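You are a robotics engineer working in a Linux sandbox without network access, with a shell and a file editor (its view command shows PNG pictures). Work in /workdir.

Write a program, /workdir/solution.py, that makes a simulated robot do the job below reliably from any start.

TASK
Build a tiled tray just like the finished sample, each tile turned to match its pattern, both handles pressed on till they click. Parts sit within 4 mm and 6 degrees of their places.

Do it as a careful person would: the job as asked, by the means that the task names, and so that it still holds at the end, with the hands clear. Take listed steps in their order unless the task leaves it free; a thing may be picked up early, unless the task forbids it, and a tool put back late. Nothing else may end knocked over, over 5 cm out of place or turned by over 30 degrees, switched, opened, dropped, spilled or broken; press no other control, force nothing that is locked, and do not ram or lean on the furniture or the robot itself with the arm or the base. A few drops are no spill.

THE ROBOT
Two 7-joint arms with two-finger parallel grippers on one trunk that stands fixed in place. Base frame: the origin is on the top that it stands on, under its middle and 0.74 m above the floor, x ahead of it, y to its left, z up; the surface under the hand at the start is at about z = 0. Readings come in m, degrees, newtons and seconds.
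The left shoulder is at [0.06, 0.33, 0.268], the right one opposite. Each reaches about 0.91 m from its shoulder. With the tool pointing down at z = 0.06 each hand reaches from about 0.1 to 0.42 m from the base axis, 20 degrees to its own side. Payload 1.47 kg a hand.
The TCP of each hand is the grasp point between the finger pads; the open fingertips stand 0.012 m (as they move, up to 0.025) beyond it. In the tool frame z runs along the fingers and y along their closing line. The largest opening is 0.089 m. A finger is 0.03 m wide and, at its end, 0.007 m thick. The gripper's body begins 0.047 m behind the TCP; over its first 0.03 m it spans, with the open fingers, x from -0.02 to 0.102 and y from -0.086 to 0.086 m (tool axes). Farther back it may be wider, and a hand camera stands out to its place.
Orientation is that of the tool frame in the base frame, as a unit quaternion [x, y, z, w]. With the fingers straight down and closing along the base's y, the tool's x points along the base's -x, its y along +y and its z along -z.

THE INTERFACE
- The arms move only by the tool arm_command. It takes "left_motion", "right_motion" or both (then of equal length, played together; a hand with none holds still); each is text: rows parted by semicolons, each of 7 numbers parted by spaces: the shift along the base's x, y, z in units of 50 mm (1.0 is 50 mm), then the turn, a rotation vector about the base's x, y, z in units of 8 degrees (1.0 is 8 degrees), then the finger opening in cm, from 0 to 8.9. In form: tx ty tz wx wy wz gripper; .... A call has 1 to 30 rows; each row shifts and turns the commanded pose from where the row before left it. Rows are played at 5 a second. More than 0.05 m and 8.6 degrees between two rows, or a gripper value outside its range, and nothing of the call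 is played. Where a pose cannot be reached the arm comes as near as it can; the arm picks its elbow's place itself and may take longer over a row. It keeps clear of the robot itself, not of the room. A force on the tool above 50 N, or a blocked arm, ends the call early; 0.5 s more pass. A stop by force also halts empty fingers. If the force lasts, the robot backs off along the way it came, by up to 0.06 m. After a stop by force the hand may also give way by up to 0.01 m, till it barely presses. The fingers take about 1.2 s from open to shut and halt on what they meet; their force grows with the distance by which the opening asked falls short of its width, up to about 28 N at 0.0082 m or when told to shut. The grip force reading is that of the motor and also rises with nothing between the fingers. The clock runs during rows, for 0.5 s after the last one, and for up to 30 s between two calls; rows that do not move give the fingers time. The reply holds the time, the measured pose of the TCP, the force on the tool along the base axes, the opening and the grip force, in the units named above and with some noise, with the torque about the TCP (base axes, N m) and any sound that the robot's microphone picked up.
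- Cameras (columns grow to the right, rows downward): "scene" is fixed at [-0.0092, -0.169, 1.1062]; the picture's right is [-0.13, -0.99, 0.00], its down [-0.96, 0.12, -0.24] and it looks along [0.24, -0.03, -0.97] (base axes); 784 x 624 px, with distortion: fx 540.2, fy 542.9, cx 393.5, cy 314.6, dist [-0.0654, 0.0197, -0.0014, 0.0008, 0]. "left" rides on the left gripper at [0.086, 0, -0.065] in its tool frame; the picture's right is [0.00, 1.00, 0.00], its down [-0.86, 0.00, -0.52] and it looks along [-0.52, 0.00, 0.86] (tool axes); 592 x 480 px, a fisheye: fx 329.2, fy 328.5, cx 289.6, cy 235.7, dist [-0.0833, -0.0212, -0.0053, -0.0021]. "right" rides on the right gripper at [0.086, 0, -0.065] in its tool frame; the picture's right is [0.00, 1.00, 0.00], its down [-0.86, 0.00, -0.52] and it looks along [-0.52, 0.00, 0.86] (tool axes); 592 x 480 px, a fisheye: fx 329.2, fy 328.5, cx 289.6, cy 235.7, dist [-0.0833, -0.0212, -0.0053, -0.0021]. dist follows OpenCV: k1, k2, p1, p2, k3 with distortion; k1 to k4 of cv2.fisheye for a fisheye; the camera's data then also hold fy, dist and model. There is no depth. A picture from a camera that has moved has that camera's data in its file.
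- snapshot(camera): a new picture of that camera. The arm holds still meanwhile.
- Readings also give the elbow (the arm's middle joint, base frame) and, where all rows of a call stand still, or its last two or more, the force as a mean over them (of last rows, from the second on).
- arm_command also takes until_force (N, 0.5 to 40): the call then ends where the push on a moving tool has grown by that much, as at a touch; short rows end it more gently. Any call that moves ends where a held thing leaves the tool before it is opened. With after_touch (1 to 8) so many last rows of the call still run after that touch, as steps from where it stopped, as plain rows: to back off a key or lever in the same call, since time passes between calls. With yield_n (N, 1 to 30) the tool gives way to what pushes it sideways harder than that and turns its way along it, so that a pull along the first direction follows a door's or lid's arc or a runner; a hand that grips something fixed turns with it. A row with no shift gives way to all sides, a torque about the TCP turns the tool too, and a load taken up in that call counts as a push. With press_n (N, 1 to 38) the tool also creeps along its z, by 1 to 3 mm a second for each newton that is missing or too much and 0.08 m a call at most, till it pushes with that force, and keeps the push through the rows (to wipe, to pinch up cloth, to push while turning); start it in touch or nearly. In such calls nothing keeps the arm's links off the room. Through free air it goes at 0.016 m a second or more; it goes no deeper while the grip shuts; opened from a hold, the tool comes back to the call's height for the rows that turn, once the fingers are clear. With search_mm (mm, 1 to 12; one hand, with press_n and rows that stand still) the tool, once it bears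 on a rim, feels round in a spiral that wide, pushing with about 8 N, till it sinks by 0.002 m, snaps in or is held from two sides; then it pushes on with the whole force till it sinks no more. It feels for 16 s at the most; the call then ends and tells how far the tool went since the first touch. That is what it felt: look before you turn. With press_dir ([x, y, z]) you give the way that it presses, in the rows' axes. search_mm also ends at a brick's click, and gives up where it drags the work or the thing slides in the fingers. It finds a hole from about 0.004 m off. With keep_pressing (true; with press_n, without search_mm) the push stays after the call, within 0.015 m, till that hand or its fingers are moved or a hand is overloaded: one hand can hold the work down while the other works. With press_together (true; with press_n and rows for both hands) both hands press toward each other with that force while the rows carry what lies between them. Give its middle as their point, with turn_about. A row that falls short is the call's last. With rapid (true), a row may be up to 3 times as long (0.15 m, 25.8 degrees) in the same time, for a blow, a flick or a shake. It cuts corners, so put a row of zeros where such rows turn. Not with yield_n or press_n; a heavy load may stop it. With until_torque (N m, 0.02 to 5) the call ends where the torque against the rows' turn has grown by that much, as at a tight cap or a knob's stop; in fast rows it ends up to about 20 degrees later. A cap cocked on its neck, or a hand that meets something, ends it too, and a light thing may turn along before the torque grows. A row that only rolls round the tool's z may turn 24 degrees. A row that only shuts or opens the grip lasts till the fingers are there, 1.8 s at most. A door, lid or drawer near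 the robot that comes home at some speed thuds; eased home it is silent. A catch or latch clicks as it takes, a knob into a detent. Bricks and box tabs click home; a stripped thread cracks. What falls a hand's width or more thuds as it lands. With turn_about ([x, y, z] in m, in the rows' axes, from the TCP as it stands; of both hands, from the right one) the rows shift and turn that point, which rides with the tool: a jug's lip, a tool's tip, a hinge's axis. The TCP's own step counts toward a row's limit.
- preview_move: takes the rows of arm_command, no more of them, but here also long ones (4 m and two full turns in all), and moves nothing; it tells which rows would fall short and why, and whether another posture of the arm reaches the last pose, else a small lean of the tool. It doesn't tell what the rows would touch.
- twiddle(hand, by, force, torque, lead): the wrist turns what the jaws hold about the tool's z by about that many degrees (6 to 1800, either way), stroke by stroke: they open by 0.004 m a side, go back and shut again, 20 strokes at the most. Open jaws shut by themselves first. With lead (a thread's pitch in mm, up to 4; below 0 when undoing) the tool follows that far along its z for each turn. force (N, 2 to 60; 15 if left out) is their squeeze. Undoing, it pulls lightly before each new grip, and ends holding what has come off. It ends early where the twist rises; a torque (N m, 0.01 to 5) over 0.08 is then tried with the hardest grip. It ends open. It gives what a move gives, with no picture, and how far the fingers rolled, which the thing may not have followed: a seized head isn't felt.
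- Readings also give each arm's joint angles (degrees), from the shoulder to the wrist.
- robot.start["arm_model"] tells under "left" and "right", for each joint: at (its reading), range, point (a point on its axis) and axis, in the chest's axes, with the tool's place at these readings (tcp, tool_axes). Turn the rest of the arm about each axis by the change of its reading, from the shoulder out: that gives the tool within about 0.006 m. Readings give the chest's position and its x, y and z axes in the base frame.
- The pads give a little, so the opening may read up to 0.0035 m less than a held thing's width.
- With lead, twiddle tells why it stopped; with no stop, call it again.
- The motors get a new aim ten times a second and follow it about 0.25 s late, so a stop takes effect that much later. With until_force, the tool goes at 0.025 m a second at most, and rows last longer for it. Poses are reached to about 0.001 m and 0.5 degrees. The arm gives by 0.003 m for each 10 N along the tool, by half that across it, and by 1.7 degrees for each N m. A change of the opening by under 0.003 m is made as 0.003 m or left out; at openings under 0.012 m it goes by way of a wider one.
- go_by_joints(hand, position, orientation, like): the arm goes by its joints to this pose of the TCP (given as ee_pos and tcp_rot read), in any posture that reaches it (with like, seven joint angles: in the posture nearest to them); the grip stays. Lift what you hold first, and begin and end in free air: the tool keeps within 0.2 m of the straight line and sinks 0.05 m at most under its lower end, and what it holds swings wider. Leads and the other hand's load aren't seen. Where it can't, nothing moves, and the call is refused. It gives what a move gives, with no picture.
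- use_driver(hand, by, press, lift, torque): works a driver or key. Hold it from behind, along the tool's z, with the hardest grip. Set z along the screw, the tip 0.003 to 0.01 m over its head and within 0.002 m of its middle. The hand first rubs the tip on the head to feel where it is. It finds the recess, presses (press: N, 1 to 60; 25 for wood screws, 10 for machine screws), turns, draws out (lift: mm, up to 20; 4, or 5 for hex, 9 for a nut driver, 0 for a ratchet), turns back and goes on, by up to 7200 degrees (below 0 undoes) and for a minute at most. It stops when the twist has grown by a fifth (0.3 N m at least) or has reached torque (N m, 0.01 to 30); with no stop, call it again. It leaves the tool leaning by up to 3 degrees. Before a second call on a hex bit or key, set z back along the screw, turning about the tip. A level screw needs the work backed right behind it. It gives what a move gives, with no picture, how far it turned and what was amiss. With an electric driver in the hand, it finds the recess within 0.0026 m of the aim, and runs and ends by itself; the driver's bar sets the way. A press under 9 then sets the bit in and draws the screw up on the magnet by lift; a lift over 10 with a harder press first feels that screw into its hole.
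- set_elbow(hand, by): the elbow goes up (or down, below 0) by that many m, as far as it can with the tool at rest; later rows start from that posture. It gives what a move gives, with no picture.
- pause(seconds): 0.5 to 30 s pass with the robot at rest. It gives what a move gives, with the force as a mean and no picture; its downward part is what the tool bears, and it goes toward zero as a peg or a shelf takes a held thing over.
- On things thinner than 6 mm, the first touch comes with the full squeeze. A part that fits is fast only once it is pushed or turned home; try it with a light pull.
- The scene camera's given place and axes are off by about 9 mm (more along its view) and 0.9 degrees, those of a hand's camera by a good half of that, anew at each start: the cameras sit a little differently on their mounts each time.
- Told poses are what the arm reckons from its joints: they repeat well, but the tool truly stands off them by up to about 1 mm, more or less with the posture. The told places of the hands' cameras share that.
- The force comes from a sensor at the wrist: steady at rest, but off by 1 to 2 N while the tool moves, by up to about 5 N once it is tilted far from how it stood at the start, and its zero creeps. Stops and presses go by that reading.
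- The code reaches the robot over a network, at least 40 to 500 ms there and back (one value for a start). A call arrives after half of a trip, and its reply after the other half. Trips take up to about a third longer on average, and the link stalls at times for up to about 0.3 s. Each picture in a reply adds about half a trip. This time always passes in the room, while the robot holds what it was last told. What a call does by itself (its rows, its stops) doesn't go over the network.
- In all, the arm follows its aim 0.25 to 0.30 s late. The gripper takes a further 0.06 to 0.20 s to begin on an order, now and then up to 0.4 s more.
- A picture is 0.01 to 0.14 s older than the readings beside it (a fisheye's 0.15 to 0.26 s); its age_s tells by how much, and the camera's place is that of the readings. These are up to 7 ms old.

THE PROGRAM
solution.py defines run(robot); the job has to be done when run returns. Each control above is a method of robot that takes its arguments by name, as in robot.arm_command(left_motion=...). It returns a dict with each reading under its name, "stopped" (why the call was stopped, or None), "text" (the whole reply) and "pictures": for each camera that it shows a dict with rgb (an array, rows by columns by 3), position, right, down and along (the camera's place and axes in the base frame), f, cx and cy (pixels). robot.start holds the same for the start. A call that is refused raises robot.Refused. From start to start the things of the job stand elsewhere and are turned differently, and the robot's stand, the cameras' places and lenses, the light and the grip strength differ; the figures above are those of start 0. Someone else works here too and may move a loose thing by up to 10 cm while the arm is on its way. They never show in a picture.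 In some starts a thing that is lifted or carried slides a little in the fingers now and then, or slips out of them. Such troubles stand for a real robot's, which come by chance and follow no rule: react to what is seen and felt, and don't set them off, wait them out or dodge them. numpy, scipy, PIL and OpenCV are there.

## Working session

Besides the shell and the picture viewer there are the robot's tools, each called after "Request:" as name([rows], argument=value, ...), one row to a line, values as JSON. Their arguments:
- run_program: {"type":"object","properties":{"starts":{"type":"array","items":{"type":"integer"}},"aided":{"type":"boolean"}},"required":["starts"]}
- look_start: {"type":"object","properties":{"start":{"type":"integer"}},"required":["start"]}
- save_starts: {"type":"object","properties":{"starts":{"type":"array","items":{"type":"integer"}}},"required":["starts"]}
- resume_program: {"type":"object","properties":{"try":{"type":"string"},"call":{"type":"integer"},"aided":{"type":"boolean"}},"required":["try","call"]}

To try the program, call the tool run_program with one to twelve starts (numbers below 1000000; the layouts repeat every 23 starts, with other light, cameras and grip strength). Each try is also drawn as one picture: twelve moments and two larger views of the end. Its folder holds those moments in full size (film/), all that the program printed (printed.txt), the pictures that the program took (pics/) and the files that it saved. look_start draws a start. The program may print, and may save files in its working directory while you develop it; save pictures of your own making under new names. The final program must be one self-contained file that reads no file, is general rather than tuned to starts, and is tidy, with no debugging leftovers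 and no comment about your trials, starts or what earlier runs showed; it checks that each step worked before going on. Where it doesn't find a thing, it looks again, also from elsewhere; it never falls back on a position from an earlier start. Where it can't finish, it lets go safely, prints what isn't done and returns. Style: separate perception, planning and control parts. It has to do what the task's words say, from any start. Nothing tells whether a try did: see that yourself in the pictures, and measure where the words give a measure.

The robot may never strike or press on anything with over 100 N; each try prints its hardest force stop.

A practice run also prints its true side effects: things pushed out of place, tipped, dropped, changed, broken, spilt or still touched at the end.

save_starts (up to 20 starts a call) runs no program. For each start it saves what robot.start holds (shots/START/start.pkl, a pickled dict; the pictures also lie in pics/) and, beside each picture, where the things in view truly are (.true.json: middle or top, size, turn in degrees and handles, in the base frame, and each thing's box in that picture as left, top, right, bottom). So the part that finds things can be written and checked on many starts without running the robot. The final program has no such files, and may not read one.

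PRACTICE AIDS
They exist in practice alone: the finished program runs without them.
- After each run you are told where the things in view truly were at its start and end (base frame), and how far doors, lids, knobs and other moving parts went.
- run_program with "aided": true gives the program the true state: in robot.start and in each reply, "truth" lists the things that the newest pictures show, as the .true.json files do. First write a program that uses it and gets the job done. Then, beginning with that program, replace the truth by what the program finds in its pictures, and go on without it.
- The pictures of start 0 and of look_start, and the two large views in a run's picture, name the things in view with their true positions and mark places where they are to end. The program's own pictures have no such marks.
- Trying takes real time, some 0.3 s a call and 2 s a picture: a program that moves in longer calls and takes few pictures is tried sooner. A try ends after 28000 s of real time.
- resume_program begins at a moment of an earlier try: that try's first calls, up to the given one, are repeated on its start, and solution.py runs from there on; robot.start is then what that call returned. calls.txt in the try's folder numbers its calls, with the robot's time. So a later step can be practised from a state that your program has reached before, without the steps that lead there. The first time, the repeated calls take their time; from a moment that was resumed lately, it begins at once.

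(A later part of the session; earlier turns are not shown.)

```bash
cd /workdir; sed -n 1,300p src/h_build.py
```

```text
# ======================================================================================
# Control: the steps of the job
# ======================================================================================

FINGER_THICKNESS = 7 * MM
ROW_END = 99 * MM       # where the outer edge of a row is pushed to
# Places along a handle and forces in N; with no force given, the robot's own stop at 50 N ends the press.
HANDLE_PRESSES = [(0, 30), (0, 40), (0, None), (0.045, 40), (-0.045, 40), (0, None)]
MAX_STEPS = 120
MAX_SETBACKS = 12       # in a row, with no part mounted in between


class Builder:
    def __init__(self, cell):
        self.cell, self.chance = cell, cell.chance
        self.setbacks = 0       # since a part was last mounted
        self.failed_slides = 0
        self.clicked, self.pressed = [], []

    def hands_for(self, kind):
        """The hands to try, the one nearer to the rack first for tiles."""
        cell = self.cell
        return [cell.left, cell.right] if kind in TILES and cell.rack.pose[1, 3] > 0.15 else [cell.right, cell.left]

    def ranked(self, options):
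        """Some ways, the best first; after setbacks, chance has a say so that the same one is not tried again and again."""
        for option in options:
            option.cost += self.chance.uniform(0, 0.6 * min(self.setbacks, 5))
        return sorted(options, key=lambda option: option.cost)

    def plan(self, hand, options, opening):
        return self.cell.plan(hand, self.ranked(options), opening) if options else None

    # ---- taking and leaving

    def plan_pick(self, parts, grip_costs=lambda hand, grip: 0.0):
        """The hand that can best take one of some parts, and its way; None if there is none."""
        slacks = slacks_of(parts[0].kind)
        for slant, widest in itertools.product(SLANTS, range(len(slacks))):
            plans = []
            for rank, hand in enumerate(self.hands_for(parts[0].kind)):
                options = [option for part in parts for option in pick_options(
                    part, slant, slacks[widest:], functools.partial(grip_costs, hand), self.cell.parts())]
                reach = self.plan(hand, options, max((option.opening for option in options), default=0))
                plans += [(reach.cost + 2 * rank, hand, reach)] if reach else []
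            if plans:
                return min(plans, key=lambda plan: plan[0])[1:]
        return None

    def come_down(self, hand, goal):
        hand.move(raised(goal, LIFT - 0.012), raised(goal, 0.022))
        for step in (4 * MM, 2 * MM):
            hand.feel(goal, step, 3)
            if gap_between(hand.tool, goal)[0] < 2 * MM:
                return
        raise Trouble("the fingers met something on their way down")

    def pick(self, hand, reach):
        cell, part = self.cell, reach.part
        cell.use(hand)
        hand.open_to(reach.opening)
        cell.travel_to(hand, reach.posture)
        views = [hand.look()]
        seen, match = fit_loose(views, part, cell.scenery())
        if match < good_match(part.kind):
            seen, match = fit_loose([cell.look_at(hand, part.pose[:3, 3], 0.2, views)], part, cell.scenery())
            if match < good_match(part.kind):
                raise Trouble(f"a {part.kind.name} is no longer where it was")
            cell.travel_to(hand, reach.posture)
        part.pose = seen.pose
        self.come_down(hand, part.pose @ reach.grip.pose)
        cell.take_away(part)
        hand.grasp(part, reach.grip.width)
        hand.rise(LIFT)

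    def set_down(self, hand, taker, reserved=()):
        """Leaves the held part on a free bit of the bench, where a hand will easily take it."""
        cell = self.cell
        cell.make_way_for(hand)
        options = set_down_options(hand.held, hand.held_width, taker.arm.base, cell.area, [*cell.scenery(), *reserved], cell.tray.bottom)
        options.sort(key=lambda option: option.cost + 3 * norm(option.spot[:2, 3] - hand.tool[:2, 3]))
        batches = (options[first:first + 60] for first in range(0, len(options), 60))
        reach = next(filter(None, (self.plan(hand, batch, hand.held_width + 0.008) for batch in batches)), None)
        if reach is None:
            raise Trouble(f"no free place for a {hand.held.kind.name}")
        cell.travel_to(hand, reach.posture)
        hand.move(raised(reach.poses[1], 0.025))
        hand.feel(raised(reach.poses[1], -MM), 3 * MM, 5)
        cell.loose.append(hand.release(0.008))
        hand.move(hand.aim @ shift(z=-0.02), reach.poses[0])

    def pick_anyhow(self, parts):
        """Takes one of some parts with any hand and grip or, if none can be got at, a part beside them. Gives the hand."""
        cell = self.cell
        movable = cell.loose + [slot.part for slot in cell.tray.tiles if slot.part]
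        beside = [other for other in movable if other not in parts
                  and box_gaps(part_spheres(other)[:, :3], *boxes_of(parts)).min() < 0.03]
        plan = self.plan_pick(parts) or (beside and self.plan_pick(beside))
        if not plan:
            raise Trouble(f"no hand can take a {parts[0].kind.name}")
        hand, reach = plan
        self.pick(hand, reach)
        cell.measure_held(hand, hand.look())
        return hand

    def shift_aside(self, parts, reserved=()):
        """Moves one of some parts out of the way."""
        hand = self.pick_anyhow(parts)
        self.set_down(hand, self.hands_for(hand.held.kind)[0], reserved)

    def pass_on(self, giver, grips):
        """Hands the held part over in the air to the other hand, which takes it with one of some grips."""
        cell, taker, kind = self.cell, self.cell.other(giver), giver.held.kind
        for option in self.ranked(passing_options(giver.held, grips, giver is cell.right, cell.rack)):
            giving = cell.plan(giver, [option])
            taking = giving and best_reach(
                Obstacles(taker.arm, cell.fixtures, cell.parts(), giver.arm.spheres(giving.posture, np.zeros((0, 4)))[:2]),
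                [Reach(option.taking)], hand_spheres(option.grip.width + PASSING_SLACK), taker.posture, WIDE_MARGINS)
            if taking:
                break
        else:
            raise Trouble(f"a {kind.name} cannot be passed from hand to hand")
        cell.active = None
        cell.travel_to(giver, giving.posture)
        taker.open_to(option.grip.width + PASSING_SLACK)
        cell.travel_to(taker, taking.posture)
        try:
            part = Part(kind, giver.tool @ giver.held.pose)
            if taker.feel(part.pose @ option.grip.pose, 5 * MM, 6) > 4 * MM:
                raise Trouble("the fingers met something on their way to the other hand")
            taker.grasp(part, option.grip.width)
        finally:
            leaver = giver if taker.held else taker
            leaver.held = None
            leaver.open_to(leaver.width + PASSING_SLACK)
            leaver.move(leaver.aim @ shift(z=-0.08), step=0.01)
        cell.make_way_for(taker)

    def turn_upright(self, hand, grips):
        """Gets one of some grips on a held bar that lay on its side or its back, by way of the other hand."""
        held = hand.held
        between = [family[0] for family in grips_of(held.kind, 0) if abs(family[0].along) < 0.07
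                   and round(abs(family[0].roll) / DEG) in (90, 180)
                   and any(hands_apart(family[0].pose, grip.pose, grip.width) for grip in grips)]
        self.pass_on(hand, between)
        self.pass_on(self.cell.other(hand), grips)

    def turn_face_up(self, tiles):
        """Takes one of some upturned tiles by its back, has the other hand take it by its face, and sets it down."""
        hand = self.pick_anyhow(tiles)
        if hand.held.kind is UPTURNED:
            self.pass_on(hand, [family[0] for family in grips_of(UPTURNED, 0) if family[0].roll])
            hand = self.cell.other(hand)
        self.set_down(hand, self.hands_for(CORNER)[0])

    def slide_tray(self, goal):
        """Takes hold of a rail that sits on its pins and slides the tray over the bench."""
        cell, hand, tray = self.cell, self.cell.right, self.cell.tray
        self.failed_slides += 1
        cell.use(hand)
        options = [option for slot in tray.long_rails if slot.part for slant in SLANTS for option in pick_options(
            slot.part, slant, slacks_of(LONG_RAIL), lambda grip: 40 * abs(grip.along) - grip.cost, cell.parts())]
        for option in options:
            option.in_tray = inverse(tray.bottom.pose) @ option.poses[1]
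            option.poses = [over_the_tray(tray, option.poses[0]), *option.poses, goal @ option.in_tray, raised(goal @ option.in_tray, LIFT)]
        reach = self.plan(hand, options, 0.028)
        if reach is None:
            raise Trouble("the tray cannot be slid to a roomier place")
        hand.open_to(reach.opening)
        cell.travel_to(hand, reach.posture)
        cell.follow_tray(hand)
        self.come_down(hand, tray.bottom.pose @ reach.in_tray)
        hand.open_to(0.006)
        if not hand.grips(reach.grip.width):
            raise Trouble("the tray's rail is not between the fingers")
        start = hand.aim
        way = [blend(tray.bottom.pose, goal, share) @ inverse(tray.bottom.pose) @ start for share in (0.25, 0.5, 0.75, 1)]
        hand.play(way, 5 * MM, until_force=14)
        tray.move(hand.aim @ inverse(start))
        hand.open_to(0.022)
        hand.rise(LIFT)
        cell.follow_tray(hand, cell.look_at(hand, tray.bottom.pose[:3, 3], 0.22))
        self.failed_slides -= gap_between(tray.bottom.pose, goal)[0] < 0.01

    # ---- filling a slot

    def fill(self, slot):
        """Fetches a part and mounts it. One that cannot be mounted as it lies is turned upright or shifted to a better place."""
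        cell = self.cell
        parts = cell.loose_of(slot.kind)

        @functools.lru_cache(None)
        def mounting_cost(hand, grip):
            options = suits_mounting(slot.kind, grip) and mount_options(
                cell.tray, slot, Part(slot.kind, inverse(grip.pose)), grip.width, cell.parts(), 0.2 * MM)
            reach = options and best_reach(cell.obstacles(hand), options, hand_spheres(grip.width + 0.006))
            return reach.cost if reach else None

        plan = self.plan_pick(parts, mounting_cost)
        if plan:
            self.pick(*plan)
            return self.mount(plan[0], slot)
        for slant, hand in itertools.product(SLANTS, self.hands_for(slot.kind)):
            deepest = (next((grip for grip in family if mounting_cost(hand, grip) is not None), None)
                       for family in grips_of(slot.kind, slant))
            grips = list(filter(None, deepest))
            if not grips:
                continue
            holder = self.pick_anyhow(parts)
            if slot.kind in TILES or holder.held.kind is not slot.kind or holder.held.pose[2, 2] < -0.85:
                self.setbacks += 0.5
                return self.set_down(holder, hand)
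            self.turn_upright(holder, grips) if holder is hand else self.pass_on(holder, grips)
            return self.mount(hand, slot)
        raise Trouble(f"the place of a {slot.kind.name} cannot be reached")

    def mount(self, hand, slot):
        cell = self.cell
        for _ in range(3):      # a part that has slid in the fingers calls for a new plan
            options = mount_options(cell.tray, slot, hand.held, hand.held_width, cell.parts(), -MM)
            reach = self.plan(hand, options, hand.held_width + 0.006)
            if reach is None:
                raise Trouble(f"the {slot.kind.name} cannot be brought to its place")
            cell.travel_to(hand, reach.posture)
            if self.take_bearings(hand, reach.poses[:-2]) < 8 * MM:
                break
        else:
            raise Trouble(f"the {slot.kind.name} does not stay put in the fingers")
        self.lay_tile(hand, reach.place, reach.poses[:-2]) if slot.kind in TILES else self.slip_on_pins(hand, reach.place)
        hand.release(0.006)
        slot.part = Part(slot.kind, cell.tray.bottom.pose @ slot.start)
        hand.rise(LIFT)
        hand.move(reach.poses[-3])
        views = [hand.look()]
        cell.follow_tray(hand, views[0])
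        slot.part = cell.part_in(slot, views) or cell.part_in(slot, [cell.look_at(hand, slot.part.pose[:3, 3], 0.2, views)])
        if slot.part is None:
            raise Trouble(f"the {slot.kind.name} does not sit in its place")
        self.setbacks = 0

    def take_bearings(self, hand, lookouts):
        """Measures the held part from the first lookout and the tray from the last. Tells how far the part has slid."""
        hand.move(lookouts[0])
        view = hand.look()
        slid = self.cell.check_held(hand, view)
        if len(lookouts) > 1:
            hand.move(lookouts[-1])
            view = hand.look()
        self.cell.follow_tray(hand, view)
        return slid

    def lay_tile(self, hand, place, lookouts):
        """Lowers a tile. One that belongs at a rail goes down a little way from it and is slid up to it."""
        tray = self.cell.tray
        side = np.sign(np.round(place[1, 3], 2))
        run_up = 0 if tray.column(place)[2].part else 3 * MM * side
        for spread in np.linspace(-0.4, 1.6, 8).clip(0) * MM:
            aside = shift(0, self.chance.uniform(-spread, spread) - run_up, 0.3 * MM)
            goal = tray.bottom.pose @ aside @ place @ inverse(hand.held.pose)
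            hand.move(raised(goal, LIFT - 0.012), raised(goal, 0.024))
            left = hand.feel(goal, 3 * MM, 3)
            if left < 6 * MM:
                if run_up:
                    clear = raised(goal, max(left, 0) + 0.8 * MM)
                    hand.play([clear, shift(*tray.bottom.pose[:3, 1] * (run_up + 1.2 * MM * side)) @ clear], 2 * MM)
                return
            hand.move(raised(goal, LIFT - 0.012))
            if self.take_bearings(hand, lookouts) > 14 * MM:
                break
        raise Trouble(f"the {hand.held.kind.name} does not go down into its place")

    def touch_pins(self, hand, pins):
        """Touches the tops of the pins beside the holes, since the camera cannot tell how high the part's ends hang."""
        def aim(*heights):
            return pins.tool(np.array([0, 5.5, 5.5]) * MM, np.array(heights) * MM)

        hand.move(raised(aim(0, 0), LIFT - pins.length - 0.008))
        for end, start, goal in ((0, (9, 26), (-8, 9)), (1, (5, 12), (5, -12))):
            hand.move(aim(*start), step=8 * MM)
            if not hand.play([aim(*goal)], 0.7 * MM, until_force=2):
                raise Trouble(f"the {hand.held.kind.name} finds no pin under it")
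            pins.correct(*np.eye(2)[end] * pins.hole(hand.tool, end)[2])
            hand.move(aim(*start), step=8 * MM)

    def dip(self, hand, pins, goal, end):
        """Lowers one end of the held part. Gives where its hole got to, and whether that went over the pin."""
        force, torque = np.clip(end * 0.27 / abs(pins.levers()[1]), 2, 3.2), hand.nodding_torque
        for _ in range(3):      # a stop above the pin's top or well below it comes from rubbing
            stopped = hand.play([goal], 0.7 * MM, until_force=force)
            hole = pins.hole(hand.tool, end)
            if not stopped or -3.5 * MM < hole[2] < 0.7 * MM:
                break
        borne_up = end == 1 and hand.nodding_torque - torque < -0.16
        return hole, hole[2] < -4.3 * MM and not borne_up

    def find_pin(self, hand, pins, search, end):
        """Dips one end of the held part at the likeliest place, again and again, till it sinks over its pin."""
        over, dipped = np.array([[(3.5, 12), (-6, 2.5)], [(-5, 2.5), (-7, -7)]])[end] * MM
        way_back = []
        for _ in range(16):
```

```bash
cd /workdir; sed -n 300,540p src/h_build.py; cat mockflip.py
```

```text
        for _ in range(16):
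            offset = search.likeliest(end)
            hand.move(*way_back, pins.tool(offset, over), step=4 * MM)
            if norm((hand.tool - pins.tool(offset, over))[:2, 3]) > 0.8 * MM:
                hand.move(pins.tool(offset, over))
            hole, sank = self.dip(hand, pins, pins.tool(offset, dipped), end)
            if hole[2] < 2 * MM:
                search.note(hole[:2], end, sank)
            if sank:
                return
            way_back = [pins.tool(offset, over)]
            pins.pivot(end, (0.3, 0.6)[end] * min(hole[2] + 0.6 * MM, MM))
        raise Trouble(f"the {hand.held.kind.name} does not find its pin")

    def slip_on_pins(self, hand, place):
        """Lowers a rail or a handle over two pins: first the end under the camera, then the other, then both."""
        pins, search = Pins(self.cell.tray.bottom.pose @ place, hand.held), PinSearch(hand.held.kind, self.chance)
        self.touch_pins(hand, pins)
        for end in (0, 1):
            self.find_pin(hand, pins, search, end)
        middle, left = search.middle(), pins.length - 9 * MM
        if hand.held.kind is SHORT_RAIL:    # its tongues have to pass the long rails' shoulders
            middle[1:] += 0.4 * MM * np.sign(place[0, 3] * self.cell.tray.bottom.pose[:3, 0] @ pins.top[:3, 1])
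        for x, y in spiral(10) * 0.4 * MM:
            seat = pins.tool(middle + (x, y, y), (-pins.length, -pins.length))
            hand.move(raised(seat, min(left + 2 * MM, pins.length - 5 * MM)), step=2 * MM)
            left = hand.feel(seat, 1.5 * MM, 2.5)
            if left < 3.5 * MM:
                return
        raise Trouble(f"the {hand.held.kind.name} does not go down on its pins")

    # ---- pushing tiles

    def measure_tiles(self):
        """Looks down on the tray and fits each tile in it."""
        cell, hand, views, unseen = self.cell, self.cell.right, [], self.cell.tray.tiles
        cell.use(hand)
        hand.open_to(WIDE_OPEN)
        while unseen and len(views) < 4:
            views.append(cell.look_at(hand, cell.tray.bottom.pose[:3, 3], 0.21, views))
            cell.follow_tray(hand, views[-1])
            fits = {slot: fit_part(views[-1:], slot.part, flat_doubt(4, 3), cell.scenery()) for slot in unseen}
            unseen = [slot for slot, (tile, match) in fits.items() if match < GOOD_TILE_MATCH or not slot.holds(cell.tray.local(tile))]
            for slot in set(fits) - set(unseen):
                slot.part.pose = fits[slot][0].pose
        if unseen:
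            raise Trouble("a tile in the tray is not where it was")

    def push(self, start, ends):
        """Lowers the shut fingers into the tray and pushes with their backs toward some points, given in its frame.

        Gives where the fingers got to.
        """
        cell, tray = self.cell, self.cell.tray
        across = angle_about(Z, Y, np.append(np.subtract(ends[0], start), 0))

        def poses(yaw):
            first, *rest = (tray.bottom.pose @ tool_pose((*point, 2 * MM + fingertip(0)), yaw) for point in (start, *ends))
            return [over_the_tray(tray, raised(first, LIFT)), raised(first, LIFT), first, *rest, raised(rest[-1], LIFT)]

        for hand in (cell.right, cell.left):
            reach = self.plan(hand, [Reach(poses(yaw), yaw=yaw) for yaw in (across, across + np.pi)], 0)
            if reach:
                break
        else:
            raise Trouble("a tile that has to be pushed cannot be reached")
        cell.use(hand)
        hand.open_to(0)
        cell.travel_to(hand, reach.posture)
        cell.follow_tray(hand)
        first, *goals = poses(reach.yaw)[2:-1]
        self.come_down(hand, first)
        for goal in goals:
            hand.feel(goal, 3 * MM, 5)
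        reached, clear = apply(inverse(tray.bottom.pose), hand.tool[:3, 3]), blend(hand.aim, first, 0.3)
        hand.move(clear, raised(clear, LIFT))
        return reached

    def widen_gap(self, slot):
        """Pushes the tiles on both sides of a slot of the middle row up to their rails."""
        tray, x = self.cell.tray, slot.start[0, 3]
        self.push((x, 0), [(x, side * (ROW_PITCH - 0.023 - FINGER_THICKNESS)) for side in (1, -1)])
        for other in tray.column(slot.start)[:2]:
            local = tray.local(other.part)
            other.part.pose = tray.bottom.pose @ shift(y=other.place[1, 3] - local[1, 3]) @ local

    def push_row(self, row, outward):
        """Pushes the end of a row inward."""
        tray, y = self.cell.tray, row[0].place[1, 3]
        start, end = ((outward * (x + FINGER_THICKNESS), y) for x in (tray.row_end(row, outward) + 5 * MM, ROW_END))
        front = outward * self.push(start, [end])[0] - FINGER_THICKNESS - 0.025
        for slot in sorted(row, key=lambda slot: -outward * slot.place[0, 3]):
            ahead = min(front - outward * tray.local(slot.part)[0, 3], 0)
            slot.part.pose = tray.bottom.pose @ shift(outward * ahead) @ tray.local(slot.part)
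            front = outward * tray.local(slot.part)[0, 3] - 0.05

    def make_room(self, rail):
        """Pushes the rows of tiles out of a short rail's place."""
        tray, outward = self.cell.tray, np.sign(rail.place[0, 3])
        for _ in range(4):
            self.measure_tiles()
            rows = [row for row in tray.rows if tray.row_end(row, outward) > ROW_END + 1.8 * MM]
            if not rows:
                return
            for row in rows:
                self.push_row(row, outward)
        raise Trouble("the rows of tiles do not close up")

    # ---- pressing a handle on

    def press_handle(self, slot):
        """Presses on a handle with the shut fingers till it clicks: on its middle, harder each time, then toward its ends."""
        cell, hand = self.cell, self.cell.right

        def home(along, yaw):
            return cell.tray.bottom.pose @ slot.place @ tool_pose((along, 0, 5 * MM + fingertip(0)), yaw)

        cell.use(hand)
        hand.open_to(0)
        above = {yaw: raised(home(0, yaw), 0.03) for yaw in (np.pi / 2, -np.pi / 2)}
        reach = self.plan(hand, [Reach([over_the_tray(cell.tray, tool), tool, home(0, yaw)], yaw=yaw) for yaw, tool in above.items()], 0)
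        if reach is None:
            raise Trouble("a handle cannot be reached for pressing")
        cell.travel_to(hand, reach.posture)
        cell.follow_tray(hand)
        hand.move(above[reach.yaw])
        hand.heard_click()
        self.pressed.append(slot)
        for along, force in HANDLE_PRESSES:
            seat = home(along, reach.yaw)
            hand.move(raised(seat, 0.01), step=8 * MM)
            hand.play([raised(seat, -0.022)], 1.5 * MM, **({"until_force": force} if force else {}))
            self.clicked += [slot] if hand.heard_click() else []
            hand.rise(0.01)
            if slot in self.clicked and along == 0:
                break
        hand.move(above[reach.yaw])
        if slot not in self.clicked:
            raise Trouble("a handle does not click on")

    # ---- the whole job

    def advance(self):
        """Does the next thing that the tray needs. Tells whether there was one."""
        cell, tray = self.cell, self.cell.tray
        empty = [slot for slot in tray.slots if slot.part is None]
        if not empty:
            unpressed = [slot for slot in tray.handles if slot not in self.clicked and self.pressed.count(slot) < 3]
            self.press_handle(min(unpressed, key=self.pressed.count)) if unpressed else self.measure_tiles()
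            return bool(unpressed)
        rails = sorted((slot for slot in tray.long_rails if slot.part is None), key=lambda slot: cramping(
            apply(tray.bottom.pose @ slot.place, np.outer((-0.03, 0.03), X)), cell.fixtures))
        roomier = len(rails) < 2 and self.failed_slides < 3 and roomier_place(tray.bottom, cell.fixtures, cell.rack, cell.loose)
        strays = [part for part in cell.loose if in_the_way([tray.bottom.pose], part, 0.002 if roomier or rails else 0.024)]
        if strays:
            self.shift_aside(strays)
        elif roomier:
            goal, blockers = roomier
            way = [Part(BOARD, blend(tray.bottom.pose, goal, share)) for share in (0.25, 0.5, 0.75, 1)]
            self.shift_aside(blockers, way) if blockers else self.slide_tray(goal)
        elif rails:
            self.fill(rails[0])
        else:
            if empty[0] in tray.short_rails:
                self.make_room(empty[0])
            elif empty[0] in tray.rows[2] and (tray.gap_for(empty[0]) < 51.3 * MM or self.setbacks > 1):
                self.widen_gap(empty[0])
            self.fill(empty[0])
        return True

    def free_hand(self, hand):
        """Lifts a hand off whatever it is at, and sets down what it holds."""
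        if hand.tool[2, 3] < 0.085 or (hand.tool[2, 3] < 0.13 and tool_tilt(hand.tool) < 30 * DEG):
            if not hand.held:
                hand.open_to(min(hand.width + 0.004, WIDE_OPEN))
            hand.rise(max(0.09 - hand.tool[2, 3], 0.015))
        if hand.held:
            self.set_down(hand, self.hands_for(hand.held.kind)[0])

    def recover(self):
        """Frees the hands and finds out how things stand."""
        for hand in self.cell.hands:
            self.free_hand(hand)
        if self.cell.tray is None:
            self.cell.find_rack()
        missing = self.cell.survey()
        on_top = [tile for tile in self.cell.loose_of(*TILES) if tile.pose[2, 3] > TILE_ON_RACK + 3 * MM]
        if self.cell.loose_of(UPTURNED):
            self.turn_face_up(self.cell.loose_of(UPTURNED))
        elif missing and on_top:        # it may hide another
            self.shift_aside(on_top)
        if missing:
            raise Trouble("could not see: " + ", ".join(missing))

    def build(self):
        """Works on till the tray is done, or till there have been too many steps or setbacks."""
        unsure = True
        for _ in range(MAX_STEPS):
            try:
                if unsure:
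                    self.recover()
                    unsure = False
                if not self.advance():
                    return
            except Exception as trouble:
                print("Setback:", trouble)
                unsure, self.setbacks = True, self.setbacks + 1
                if self.setbacks >= MAX_SETBACKS:
                    return

    def withdraw(self):
        """Leaves both hands empty and up out of the way."""
        for hand in self.cell.hands:
            for _ in range(3):
                try:
                    self.free_hand(hand)
                    self.cell.travel_to(hand, self.cell.parking_of(hand))
                    break
                except Trouble as trouble:
                    print("Setback:", trouble)

    def shortcomings(self):
        tray = self.cell.tray
        if tray is None:
            return ["the tray's bottom was not found, so nothing is built"]
        found = [f"a {slot.kind.name} is not mounted" for slot in tray.slots if not slot.part]
        found += ["a handle has not clicked on" for slot in tray.handles if slot.part and slot not in self.clicked]
        for slot in tray.tiles:
            distance, angle = gap_between(tray.local(slot.part), slot.place) if slot.part else (0, 0)
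            if distance > 4 * MM or angle > 6 * DEG:
                found.append(f"a {slot.kind.name} is {distance / MM:.0f} mm and {angle / DEG:.0f} degrees off its place")
        return found


def run(robot):
    builder = Builder(Cell(robot))
    builder.build()
    builder.withdraw()
    print("\n".join(f"Not done: {text}" for text in builder.shortcomings()) or "The tray is finished.")
src=open('/workdir/mock.py').read().replace("if __name__=='__main__':","if False:")
exec(src)
for n in map(int,sys.argv[1:]):
    M=Mock(n); c=M.cell=Cell(M); c.world=WORLDS[n]; t=time.time(); b=Builder(c); b.recover()
    for k in (0,5):
        tile=c.loose_of(*TILES)[k]; c.take_away(tile); up=Part(UPTURNED,tile.pose@shift(z=-.0045)); c.loose.append(up)
        try: b.turn_face_up([up]); M.out.append(show(c.loose[-1]))
        except Trouble as e: M.out.append('!!%s'%e); break
    print(n,'ry %.2f'%c.rack.pose[1,3],' '.join(M.out),'high %.2f'%M.high,'%.0fs'%(time.time()-t),flush=True)
```

```bash
cd /workdir; cat src/e_plan.py
```

```text
# ======================================================================================
# Planning: the tray, the grips and free places
# ======================================================================================

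LIFT = 0.055            # parts are carried this far above their places
TILE_PITCH = 0.0505     # along the finished tray
SPACED_PITCH = 0.064    # leaves room for the fingers between the tiles of a row
ROW_PITCH = 0.0512


def raised(placement, height):
    return shift(z=height) @ placement


class Slot:
    """A place for one part, in the frame of the tray's bottom. The part is first set down at its start."""

    def __init__(self, kind, place, start=None):
        self.kind, self.place, self.part = kind, place, None
        self.start = place if start is None else start

    def holds(self, placement):
        """Whether a part with that pose sits here, or on the way here from the start."""
        nearest = self.place.copy()
        nearest[0, 3] = np.clip(placement[0, 3], *sorted((self.start[0, 3], self.place[0, 3])))
        off = min(norm(apply(nearest @ half_turn, self.kind.corners) - apply(placement, self.kind.corners)).max()
                  for half_turn in symmetries(self.kind))
        return off < (9 if self.kind is HANDLE else 5.5) * MM


def symmetries(kind):
    return [np.eye(4)] if kind in TILES else [np.eye(4), turn(Z, np.pi)]


def tile_slot(column, row):
    """The sample's pattern: blue borders face outward, and the two halves of the flower face each other."""
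    if row and abs(column) > 1:
        kind, yaw = CORNER, np.arctan2(row, np.sign(column)) - np.pi / 4
    elif row or abs(column) > 1:
        kind, yaw = BORDER, np.arctan2(row, 0 if row else column)
    else:
        kind, yaw = FLOWER, np.arctan2(0, -column)
    return Slot(kind, *(flat_pose(column * pitch, row * ROW_PITCH, 9 * MM, yaw) for pitch in (TILE_PITCH, SPACED_PITCH)))


class Tray:
    """The tray's bottom and the slots on it."""

    def __init__(self, bottom):
        self.bottom = bottom
        self.long_rails = [Slot(LONG_RAIL, shift(0, side * 84.5 * MM, 10 * MM)) for side in (1, -1)]
        self.short_rails, self.handles = ([Slot(kind, flat_pose(side * 109.5 * MM, 0, height, np.pi / 2)) for side in (1, -1)]
                                          for kind, height in ((SHORT_RAIL, 10 * MM), (HANDLE, 60 * MM)))
        self.rows = [[tile_slot(column, row) for column in (-1.5, -0.5, 0.5, 1.5)] for row in (1, -1, 0)]
        self.tiles = [slot for row in self.rows for slot in row]
        self.slots = self.long_rails + self.tiles + self.short_rails + self.handles

    def parts(self):
        return [self.bottom] + [slot.part for slot in self.slots if slot.part]

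    def woodwork(self):
        return [part for part in self.parts() if "wood" in part.kind.colour]

    def move(self, change):
        for part in self.parts():
            part.pose = change @ part.pose

    def local(self, part):
        return inverse(self.bottom.pose) @ part.pose

    def row_end(self, row, outward):
        """How far a row's tiles reach toward one end of the tray."""
        return max((outward * apply(self.local(slot.part), slot.kind.corners)[:, 0]).max() for slot in row)

    def column(self, placement):
        """The slots in the three rows that are level with a tile's start."""
        return [min(row, key=lambda slot: abs(slot.start[0, 3] - placement[0, 3])) for row in self.rows]

    def gap_for(self, slot):
        """The room that the outer rows leave for a tile of the middle row."""
        return sum(abs(apply(self.local(other.part), other.kind.corners)[:, 1]).min() for other in self.column(slot.start)[:2])


class Grip:
    """A way to hold a part: the tool's pose in the part's frame, and the width between the fingers."""

    def __init__(self, roll, yaw, pitch, along, tip_height, width, cost):
        self.pose = turn(X, roll) @ turn(Z, yaw) @ tool_pose((along, 0, tip_height), 0, pitch) @ shift(z=-fingertip(width))
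        self.width, self.cost, self.roll, self.along = width, cost, roll, along


SLANTS = (0, 14 * DEG, 24 * DEG)    # a slanting hand reaches nearer to its base and farther from it


@functools.lru_cache(None)
def grips_of(kind, slant):
    """Families of grips; in each, the same grip from deep to shallow.

    Rails and handles are best held with one end right under the camera, where it can be measured.
    """
    pitches = {slant, -slant}
    if kind in (*TILES, UPTURNED):
        top, rolls = kind.corners[:, 2].max(), (0, np.pi) if kind is UPTURNED else (0,)
        return [[Grip(roll, yaw, pitch, 0, top - depth * MM, kind.width, (7.5 - depth) / 2) for depth in (7.5, 6, 4.5, 3)]
                for roll, yaw, pitch in itertools.product(rolls, np.arange(4) * np.pi / 2, pitches)]
    best, families = 0.092 - kind.length / 2, []
    rolls = np.array([0, 90, -90, 180] + [95, -95, 83, -83, 107, -107, 30, -30, 60, -60] * (kind is HANDLE)) * DEG
    for roll, yaw, pitch, aside in itertools.product(rolls, (0, np.pi), pitches, (0, -0.016, -0.032, -0.06, 0.016, 0.032, 0.06)):
        cost, upright = 40 * abs(aside), abs(np.sin(roll)) < 0.1
        if kind is not HANDLE:
            width, height = (kind.width, kind.height) if upright else (kind.height, kind.width)
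            families.append([Grip(roll, yaw, pitch, best + aside, height / 2 - depth * MM, width, cost + (14 - depth) / 20)
                             for depth in (14, 8.5)])
        elif upright or abs(aside) < 0.04:
            families.append([Grip(roll, yaw, pitch, np.clip(best + aside, -0.05, 0.05), -depth * MM, 11 * MM, cost + (9 - depth) / 3)
                             for depth in (9, 6, 4.3, 3)])
    return families


def squared(held):
    """A part in the tool frame as the shut fingers leave it: midway between them and square to them."""
    side = held.pose[:3, abs(held.pose[1, :3]).argmax()]
    placement = pose(rotvec=unit(np.cross(side * np.sign(side[1]), Y)) * np.arccos(min(abs(side[1]), 1))) @ held.pose
    placement[:3, 3] = held.pose[:3, 3] * (1, 0, 1)
    return Part(held.kind, placement)


def part_spheres(part):
    """Small spheres along a part's edges, for checking the way on which it is carried."""
    points = [apply(part.pose @ solid.frame, np.array(list(itertools.product(
        *(np.linspace(-half, half, int(half / 0.025) + 2) if half > 0.0075 else [0] for half in solid.half)))))
        for solid in part.kind.solids]
    return np.c_[np.vstack(points), np.full(sum(map(len, points)), 0.005)]


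def suits_mounting(kind, grip):
    return kind in TILES or (grip.roll == 0 and kind.length / 2 + grip.along < 0.1)


def tool_tilt(tool):
    return np.pi - tilt_of(tool)


def finger_room(tool, openings, boxes):
    """How far the fingers' ends stay from some boxes and from the bench."""
    spheres = moved_spheres(tool, np.vstack([finger_spheres(opening) for opening in openings]))
    return (np.minimum(box_gaps(spheres[:, :3], *boxes).min(-1), spheres[:, 2]) - spheres[:, 3]).min()


def slacks_of(kind):
    """How much wider than a part the fingers may open, the safest first. A handle can be mistaken for its shadow."""
    return (0.026, 0.012, 0.007) if kind is HANDLE else (0.012, 0.007)


def pick_options(part, slant, slacks, grip_costs, others):
    """Ways to come down on a part with room for the fingers; grip_costs gives None for grips of no use."""
    boxes, options = boxes_of([other for other in others if other is not part]), []
    for family in grips_of(part.kind, slant):
        tilt = tool_tilt(part.pose @ family[0].pose)
        if tilt > 28 * DEG:
            continue
        for grip, slack in itertools.product(family, slacks):
            tool = part.pose @ grip.pose
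            if finger_room(tool, (grip.width, grip.width + slack), boxes) > 0 and grip_costs(grip) is not None:
                cramped = finger_room(raised(tool, 2 * MM), (grip.width + slack + 0.006,), boxes) < 0
                cost = grip.cost + grip_costs(grip) + 0.8 * (slack < 0.01) + cramped + 4 * tilt
                options.append(Reach([raised(tool, LIFT), tool], cost, part=part, grip=grip, opening=grip.width + slack))
                break
    return options


def over_the_tray(tray, tool):
    """A tool pose shifted till its camera looks out over the tray's edges: from outside, shadows blur them."""
    camera = inverse(tray.bottom.pose) @ tool @ NOMINAL_MOUNT
    ahead = abs(np.cross(camera[:3, 0], Z))[:2]
    inside = np.array([BOARD.length, BOARD.width]) / 2 - 0.04 + 0.028 * ahead
    step = np.clip(camera[:2, 3], -inside, inside) - camera[:2, 3]
    return shift(*tray.bottom.pose[:3, :2] @ step) @ tool


def mount_options(tray, slot, held, width, others, room):
    """Ways to lower a held part, given with its pose in the tool frame, into a slot with that much room for the fingers.

    They begin with lookouts: a rail or a handle shows best beside the tray, and the tray from above it.
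    """
    beside = shift(*0.035 * tray.bottom.pose[:3, :3] @ unit(slot.place[:3, 3] * (1, 1, 0)))
    options = []
    for half_turn in symmetries(slot.kind):
        place = slot.start @ half_turn
        tool = tray.bottom.pose @ place @ inverse(held.pose)
        across = slot.kind in TILES and abs(tool[:3, 1] @ tray.bottom.pose[:3, 0]) < 0.9
        if not across and finger_room(tool, (width, width + 0.006), boxes_of(others)) > room:
            above = raised(tool, LIFT)
            way = [over_the_tray(tray, above), above, tool]
            options.append(Reach(way, 0.0 if slot.kind in TILES else 1.5, place=place))
            if slot.kind not in TILES:
                options.append(Reach([beside @ above, *way], place=place))
    return options


class Pins:
    """Tool poses for a held rail or handle over its two pins, given the pose in which it is to sit on them.

    End 0 is the one under the camera, and x points toward it. An offset (x, y of end 0, y of end 1) and
    two heights say where the holes are, counted from the tops of their pins.
    """

    def __init__(self, seat, held):
        self.span, self.mouth, self.length = {LONG_RAIL: (0.219, -0.01, PIN_TOP), SHORT_RAIL: (0.169, 0.0, PIN_TOP - 0.01),
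                                              HANDLE: (0.169, -0.04, PIN_TOP - 0.02)}[held.kind]
        hole = turn(Z, np.pi * (held.pose[0, 0] < 0)) @ shift(self.span / 2, 0, self.mouth)
        self.top, self.in_hole = seat @ hole @ shift(z=self.length), inverse(held.pose @ hole)

    def tool(self, offset, heights):
        near, far = np.c_[[offset[0]] * 2, offset[1:], heights]
        return self.top @ pose(near, np.cross(X, near - far) / self.span) @ self.in_hole

    def hole(self, tool, end):
        """Where one hole is for a pose of the tool."""
        along = end * self.span * X
        return apply(inverse(self.top) @ tool @ inverse(self.in_hole), -along) + along

    def correct(self, near, far):
        """Takes it that the holes were level with the pins' tops when they seemed to be at these heights."""
        self.in_hole = pose((near - self.mouth) * Z, Y * (far - near) / self.span) @ shift(z=self.mouth) @ self.in_hole

    def levers(self):
        """How far each hole lies ahead of the fingers."""
        return np.array([0, -self.span]) - self.in_hole[0, 3]

    def pivot(self, end, height):
        """Takes it that the part has turned between the fingers, so that one hole meets its pin at that height."""
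        self.correct(*height * self.levers() / self.levers()[end])


class PinSearch:
    """Weighted guesses at the offset for which the holes truly line up with the pins. Each dip narrows them down."""

    PLAY = 0.95 * MM

    def __init__(self, kind, chance):
        too_short, spread = (1.4, 0.85) if kind is HANDLE else (0.6, 0.65)    # the end seems so to the camera above it
        x, y, skew = chance.standard_t(4, (3, 4000)) * [[spread], [0.55], [0.75]]
        self.chance, self.guesses, self.weights = chance, np.c_[x - too_short, y, y + skew] * MM, np.ones(len(x))

    def takes(self, spots, end):
        """For each guess, how likely a hole at some spots is to take its pin."""
        off = norm(spots[..., None, :] - self.guesses[:, [0, 1 + end]])
        return 0.5 + 0.5 * np.tanh((self.PLAY - off) / (0.3 * MM))

    def likeliest(self, end):
        """The best offset to try for one end; the far one is tried with the near one on its pin."""
        offsets = self.chance.choice(self.guesses, 300, p=self.weights / self.weights.sum())
        if end == 0:
            offsets[:, 2] = offsets[:, 1]
        chances = np.prod([self.takes(offsets[:, [0, 1 + each]], each) for each in range(end + 1)], 0)
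        return offsets[np.argmax(chances @ self.weights)]

    def note(self, spot, end, sank):
        chances = self.takes(spot, end)
        self.weights *= 0.002 + chances if sank else (1.03, 1.15)[end] - chances

    def middle(self):
        return np.average(self.guesses, 0, self.weights)


def spiral(count):
    """Offsets in a plane that spread evenly outward from zero, each about 1.8 from its neighbours."""
    steps = np.arange(count)
    return np.sqrt(steps)[:, None] * np.c_[np.cos(2.4 * steps), np.sin(2.4 * steps)]


PASSING_SLACK = 0.02


def hands_apart(a, b, width):
    """Whether two hands can be on one part at once, with these poses in its frame."""
    hand = np.vstack([hand_spheres(width + PASSING_SLACK), finger_spheres(width + PASSING_SLACK)])
    return sphere_gaps(apply(a, hand[:, :3]), hand[:, 3], apply(b, hand[:, :3]), hand[:, 3]) > 0.008


def passing_options(held, grips, leftward, rack):
    """Ways to hold a part out in the air so that the other hand can take it with one of some grips."""
    giving, options = inverse(held.pose), []
    for grip, end in itertools.product(grips, (1, -1)):
        across = unit((giving - grip.pose)[:3, 2] * (0, 1, 1)) * (1 if leftward else -1)
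        level = np.eye(4)
        level[:3, :3] = end * X, across, np.cross(end * X, across)
        flatness = (level @ (giving + grip.pose))[2, 2] / 2
        if flatness > 0.1 or not hands_apart(giving, grip.pose, grip.width):
            continue
        for y, z in itertools.product((-0.1, -0.05, 0, 0.05), (0.11, 0.14, 0.17, 0.22)):
            meeting = shift(0.36, y, z) @ level
            given, taken = meeting @ giving, meeting @ grip.pose
            cost = grip.cost + flatness + 10 * z + 3 * abs(y) + 10 * max(y - rack.pose[1, 3], 0)
            options.append(Reach([given, given @ shift(z=-0.08)], cost, grip=grip, taking=[taken @ shift(z=-0.08), taken]))
    return options


def set_down_options(held, width, base, area, others, bottom):
    """Ways to leave a held part on a free bit of the bench round an arm's base, with the hand nearly upright."""
    lies = [Part(held.kind, turn(X, roll)).resting() for roll in (*rolls_of(held.kind), np.pi)]
    tool = min((lie.pose @ inverse(held.pose) for lie in lies), key=tool_tilt)
    hand = moved_spheres(tool, np.vstack([hand_spheres(width + 0.008), finger_spheres(width), finger_spheres(width + 0.008)]))
    tool = raised(tool, max(0.8 * MM - (hand[:, 2] - hand[:, 3]).min(), 0))
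    spine = np.linspace(-1, 1, 9)[:, None] * X * held.kind.length / 2
    boxes, tray_box, options = boxes_of(others), boxes_of([bottom]), []
    for place in grid(*(np.arange(low, high, 0.045) for low, high in area.T)).reshape(-1, 3):
        radius, heading = norm(place - base), angle_about(Z, X, place - base)
        for yaw in np.arange(8 if 0.27 < radius < 0.75 and norm(place) > 0.2 else 0) * np.pi / 4:
            spot = flat_pose(*place, heading + yaw)
            points = apply(spot, spine)
            room = min(box_gaps(points, *boxes).min(), (points[:, :2] - area[0]).min(), (area[1] - points[:, :2]).min())
            if room > held.kind.width / 2 + 0.035:
                cost = 3 * abs(radius - 0.38) + 20 * max(0.09 - room, 0) + 20 * max(0.12 - box_gaps(points, *tray_box).min(), 0)
                options.append(Reach([raised(spot @ tool, LIFT), spot @ tool], cost, spot=spot))
    return options


WORKING_POINTS = grid((-0.135, -0.07, 0, 0.07, 0.135), (-0.085, -0.04, 0.04, 0.085)).reshape(-1, 3)
TRAY_COVER = grid(np.linspace(-0.1175, 0.1175, 13), np.linspace(-0.0925, 0.0925, 11)).reshape(-1, 3)


def cramping(points, fixtures):
    """By how much the hand lacks room when it works at some points, for each leading index."""
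    points = points * (1, 1, 0)
    lacks = [0.072 - box_gaps(points + height * Z, *boxes_of(fixtures)).min(-1) for height in (0.07, 0.11)]
    lacks += [0.18 - norm(points)] + [0.225 - norm(points - (0.06, y, 0)) for y in (0.33, -0.33)]
    return np.maximum(np.max(lacks, axis=(0, -1)), 0)


def in_the_way(placements, part, margin):
    """Whether a part is within a margin of the tray's bottom at any of some poses."""
    points = np.vstack([apply(placement, TRAY_COVER) for placement in placements])
    heights = part.corners()[:, 2]
    return min(box_gaps(points * (1, 1, 0) + height * Z, *boxes_of([part])).min()
               for height in np.linspace(heights.min(), heights.max(), 4)) < margin


def roomier_place(bottom, fixtures, rack, loose):
    """A pose nearby to slide the tray's bottom to and the loose parts in its way; None if it would not be worth it."""
    steps = np.array(list(itertools.product(np.arange(-9, 10) * 0.01, np.arange(-8, 9) * 0.015, np.arange(-8, 9) * 9 * DEG)))
    goals = np.array([shift(x, y) @ bottom.pose @ turn(Z, yaw) for x, y, yaw in steps])
    lacks = cramping(rotate(goals[:, None, :3, :3], WORKING_POINTS) + goals[:, None, :3, 3], fixtures)
    costs = 12 * lacks + norm(steps[:, :2]) + 0.12 * abs(steps[:, 2])
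    best, least = None, costs[len(costs) // 2] - 0.06
    for index in np.argsort(costs):
        if costs[index] >= least:
            break
        way = [blend(bottom.pose, goals[index], share) for share in (0.25, 0.5, 0.75, 1)]
        if not in_the_way(way, rack, 0.006) and not in_the_way(way[-1:], rack, 0.025):
            blockers = [part for part in loose if in_the_way(way, part, 0.008)]
            if costs[index] + 0.04 * len(blockers) < least:
                best, least = (goals[index], blockers), costs[index] + 0.04 * len(blockers)
    return best
```

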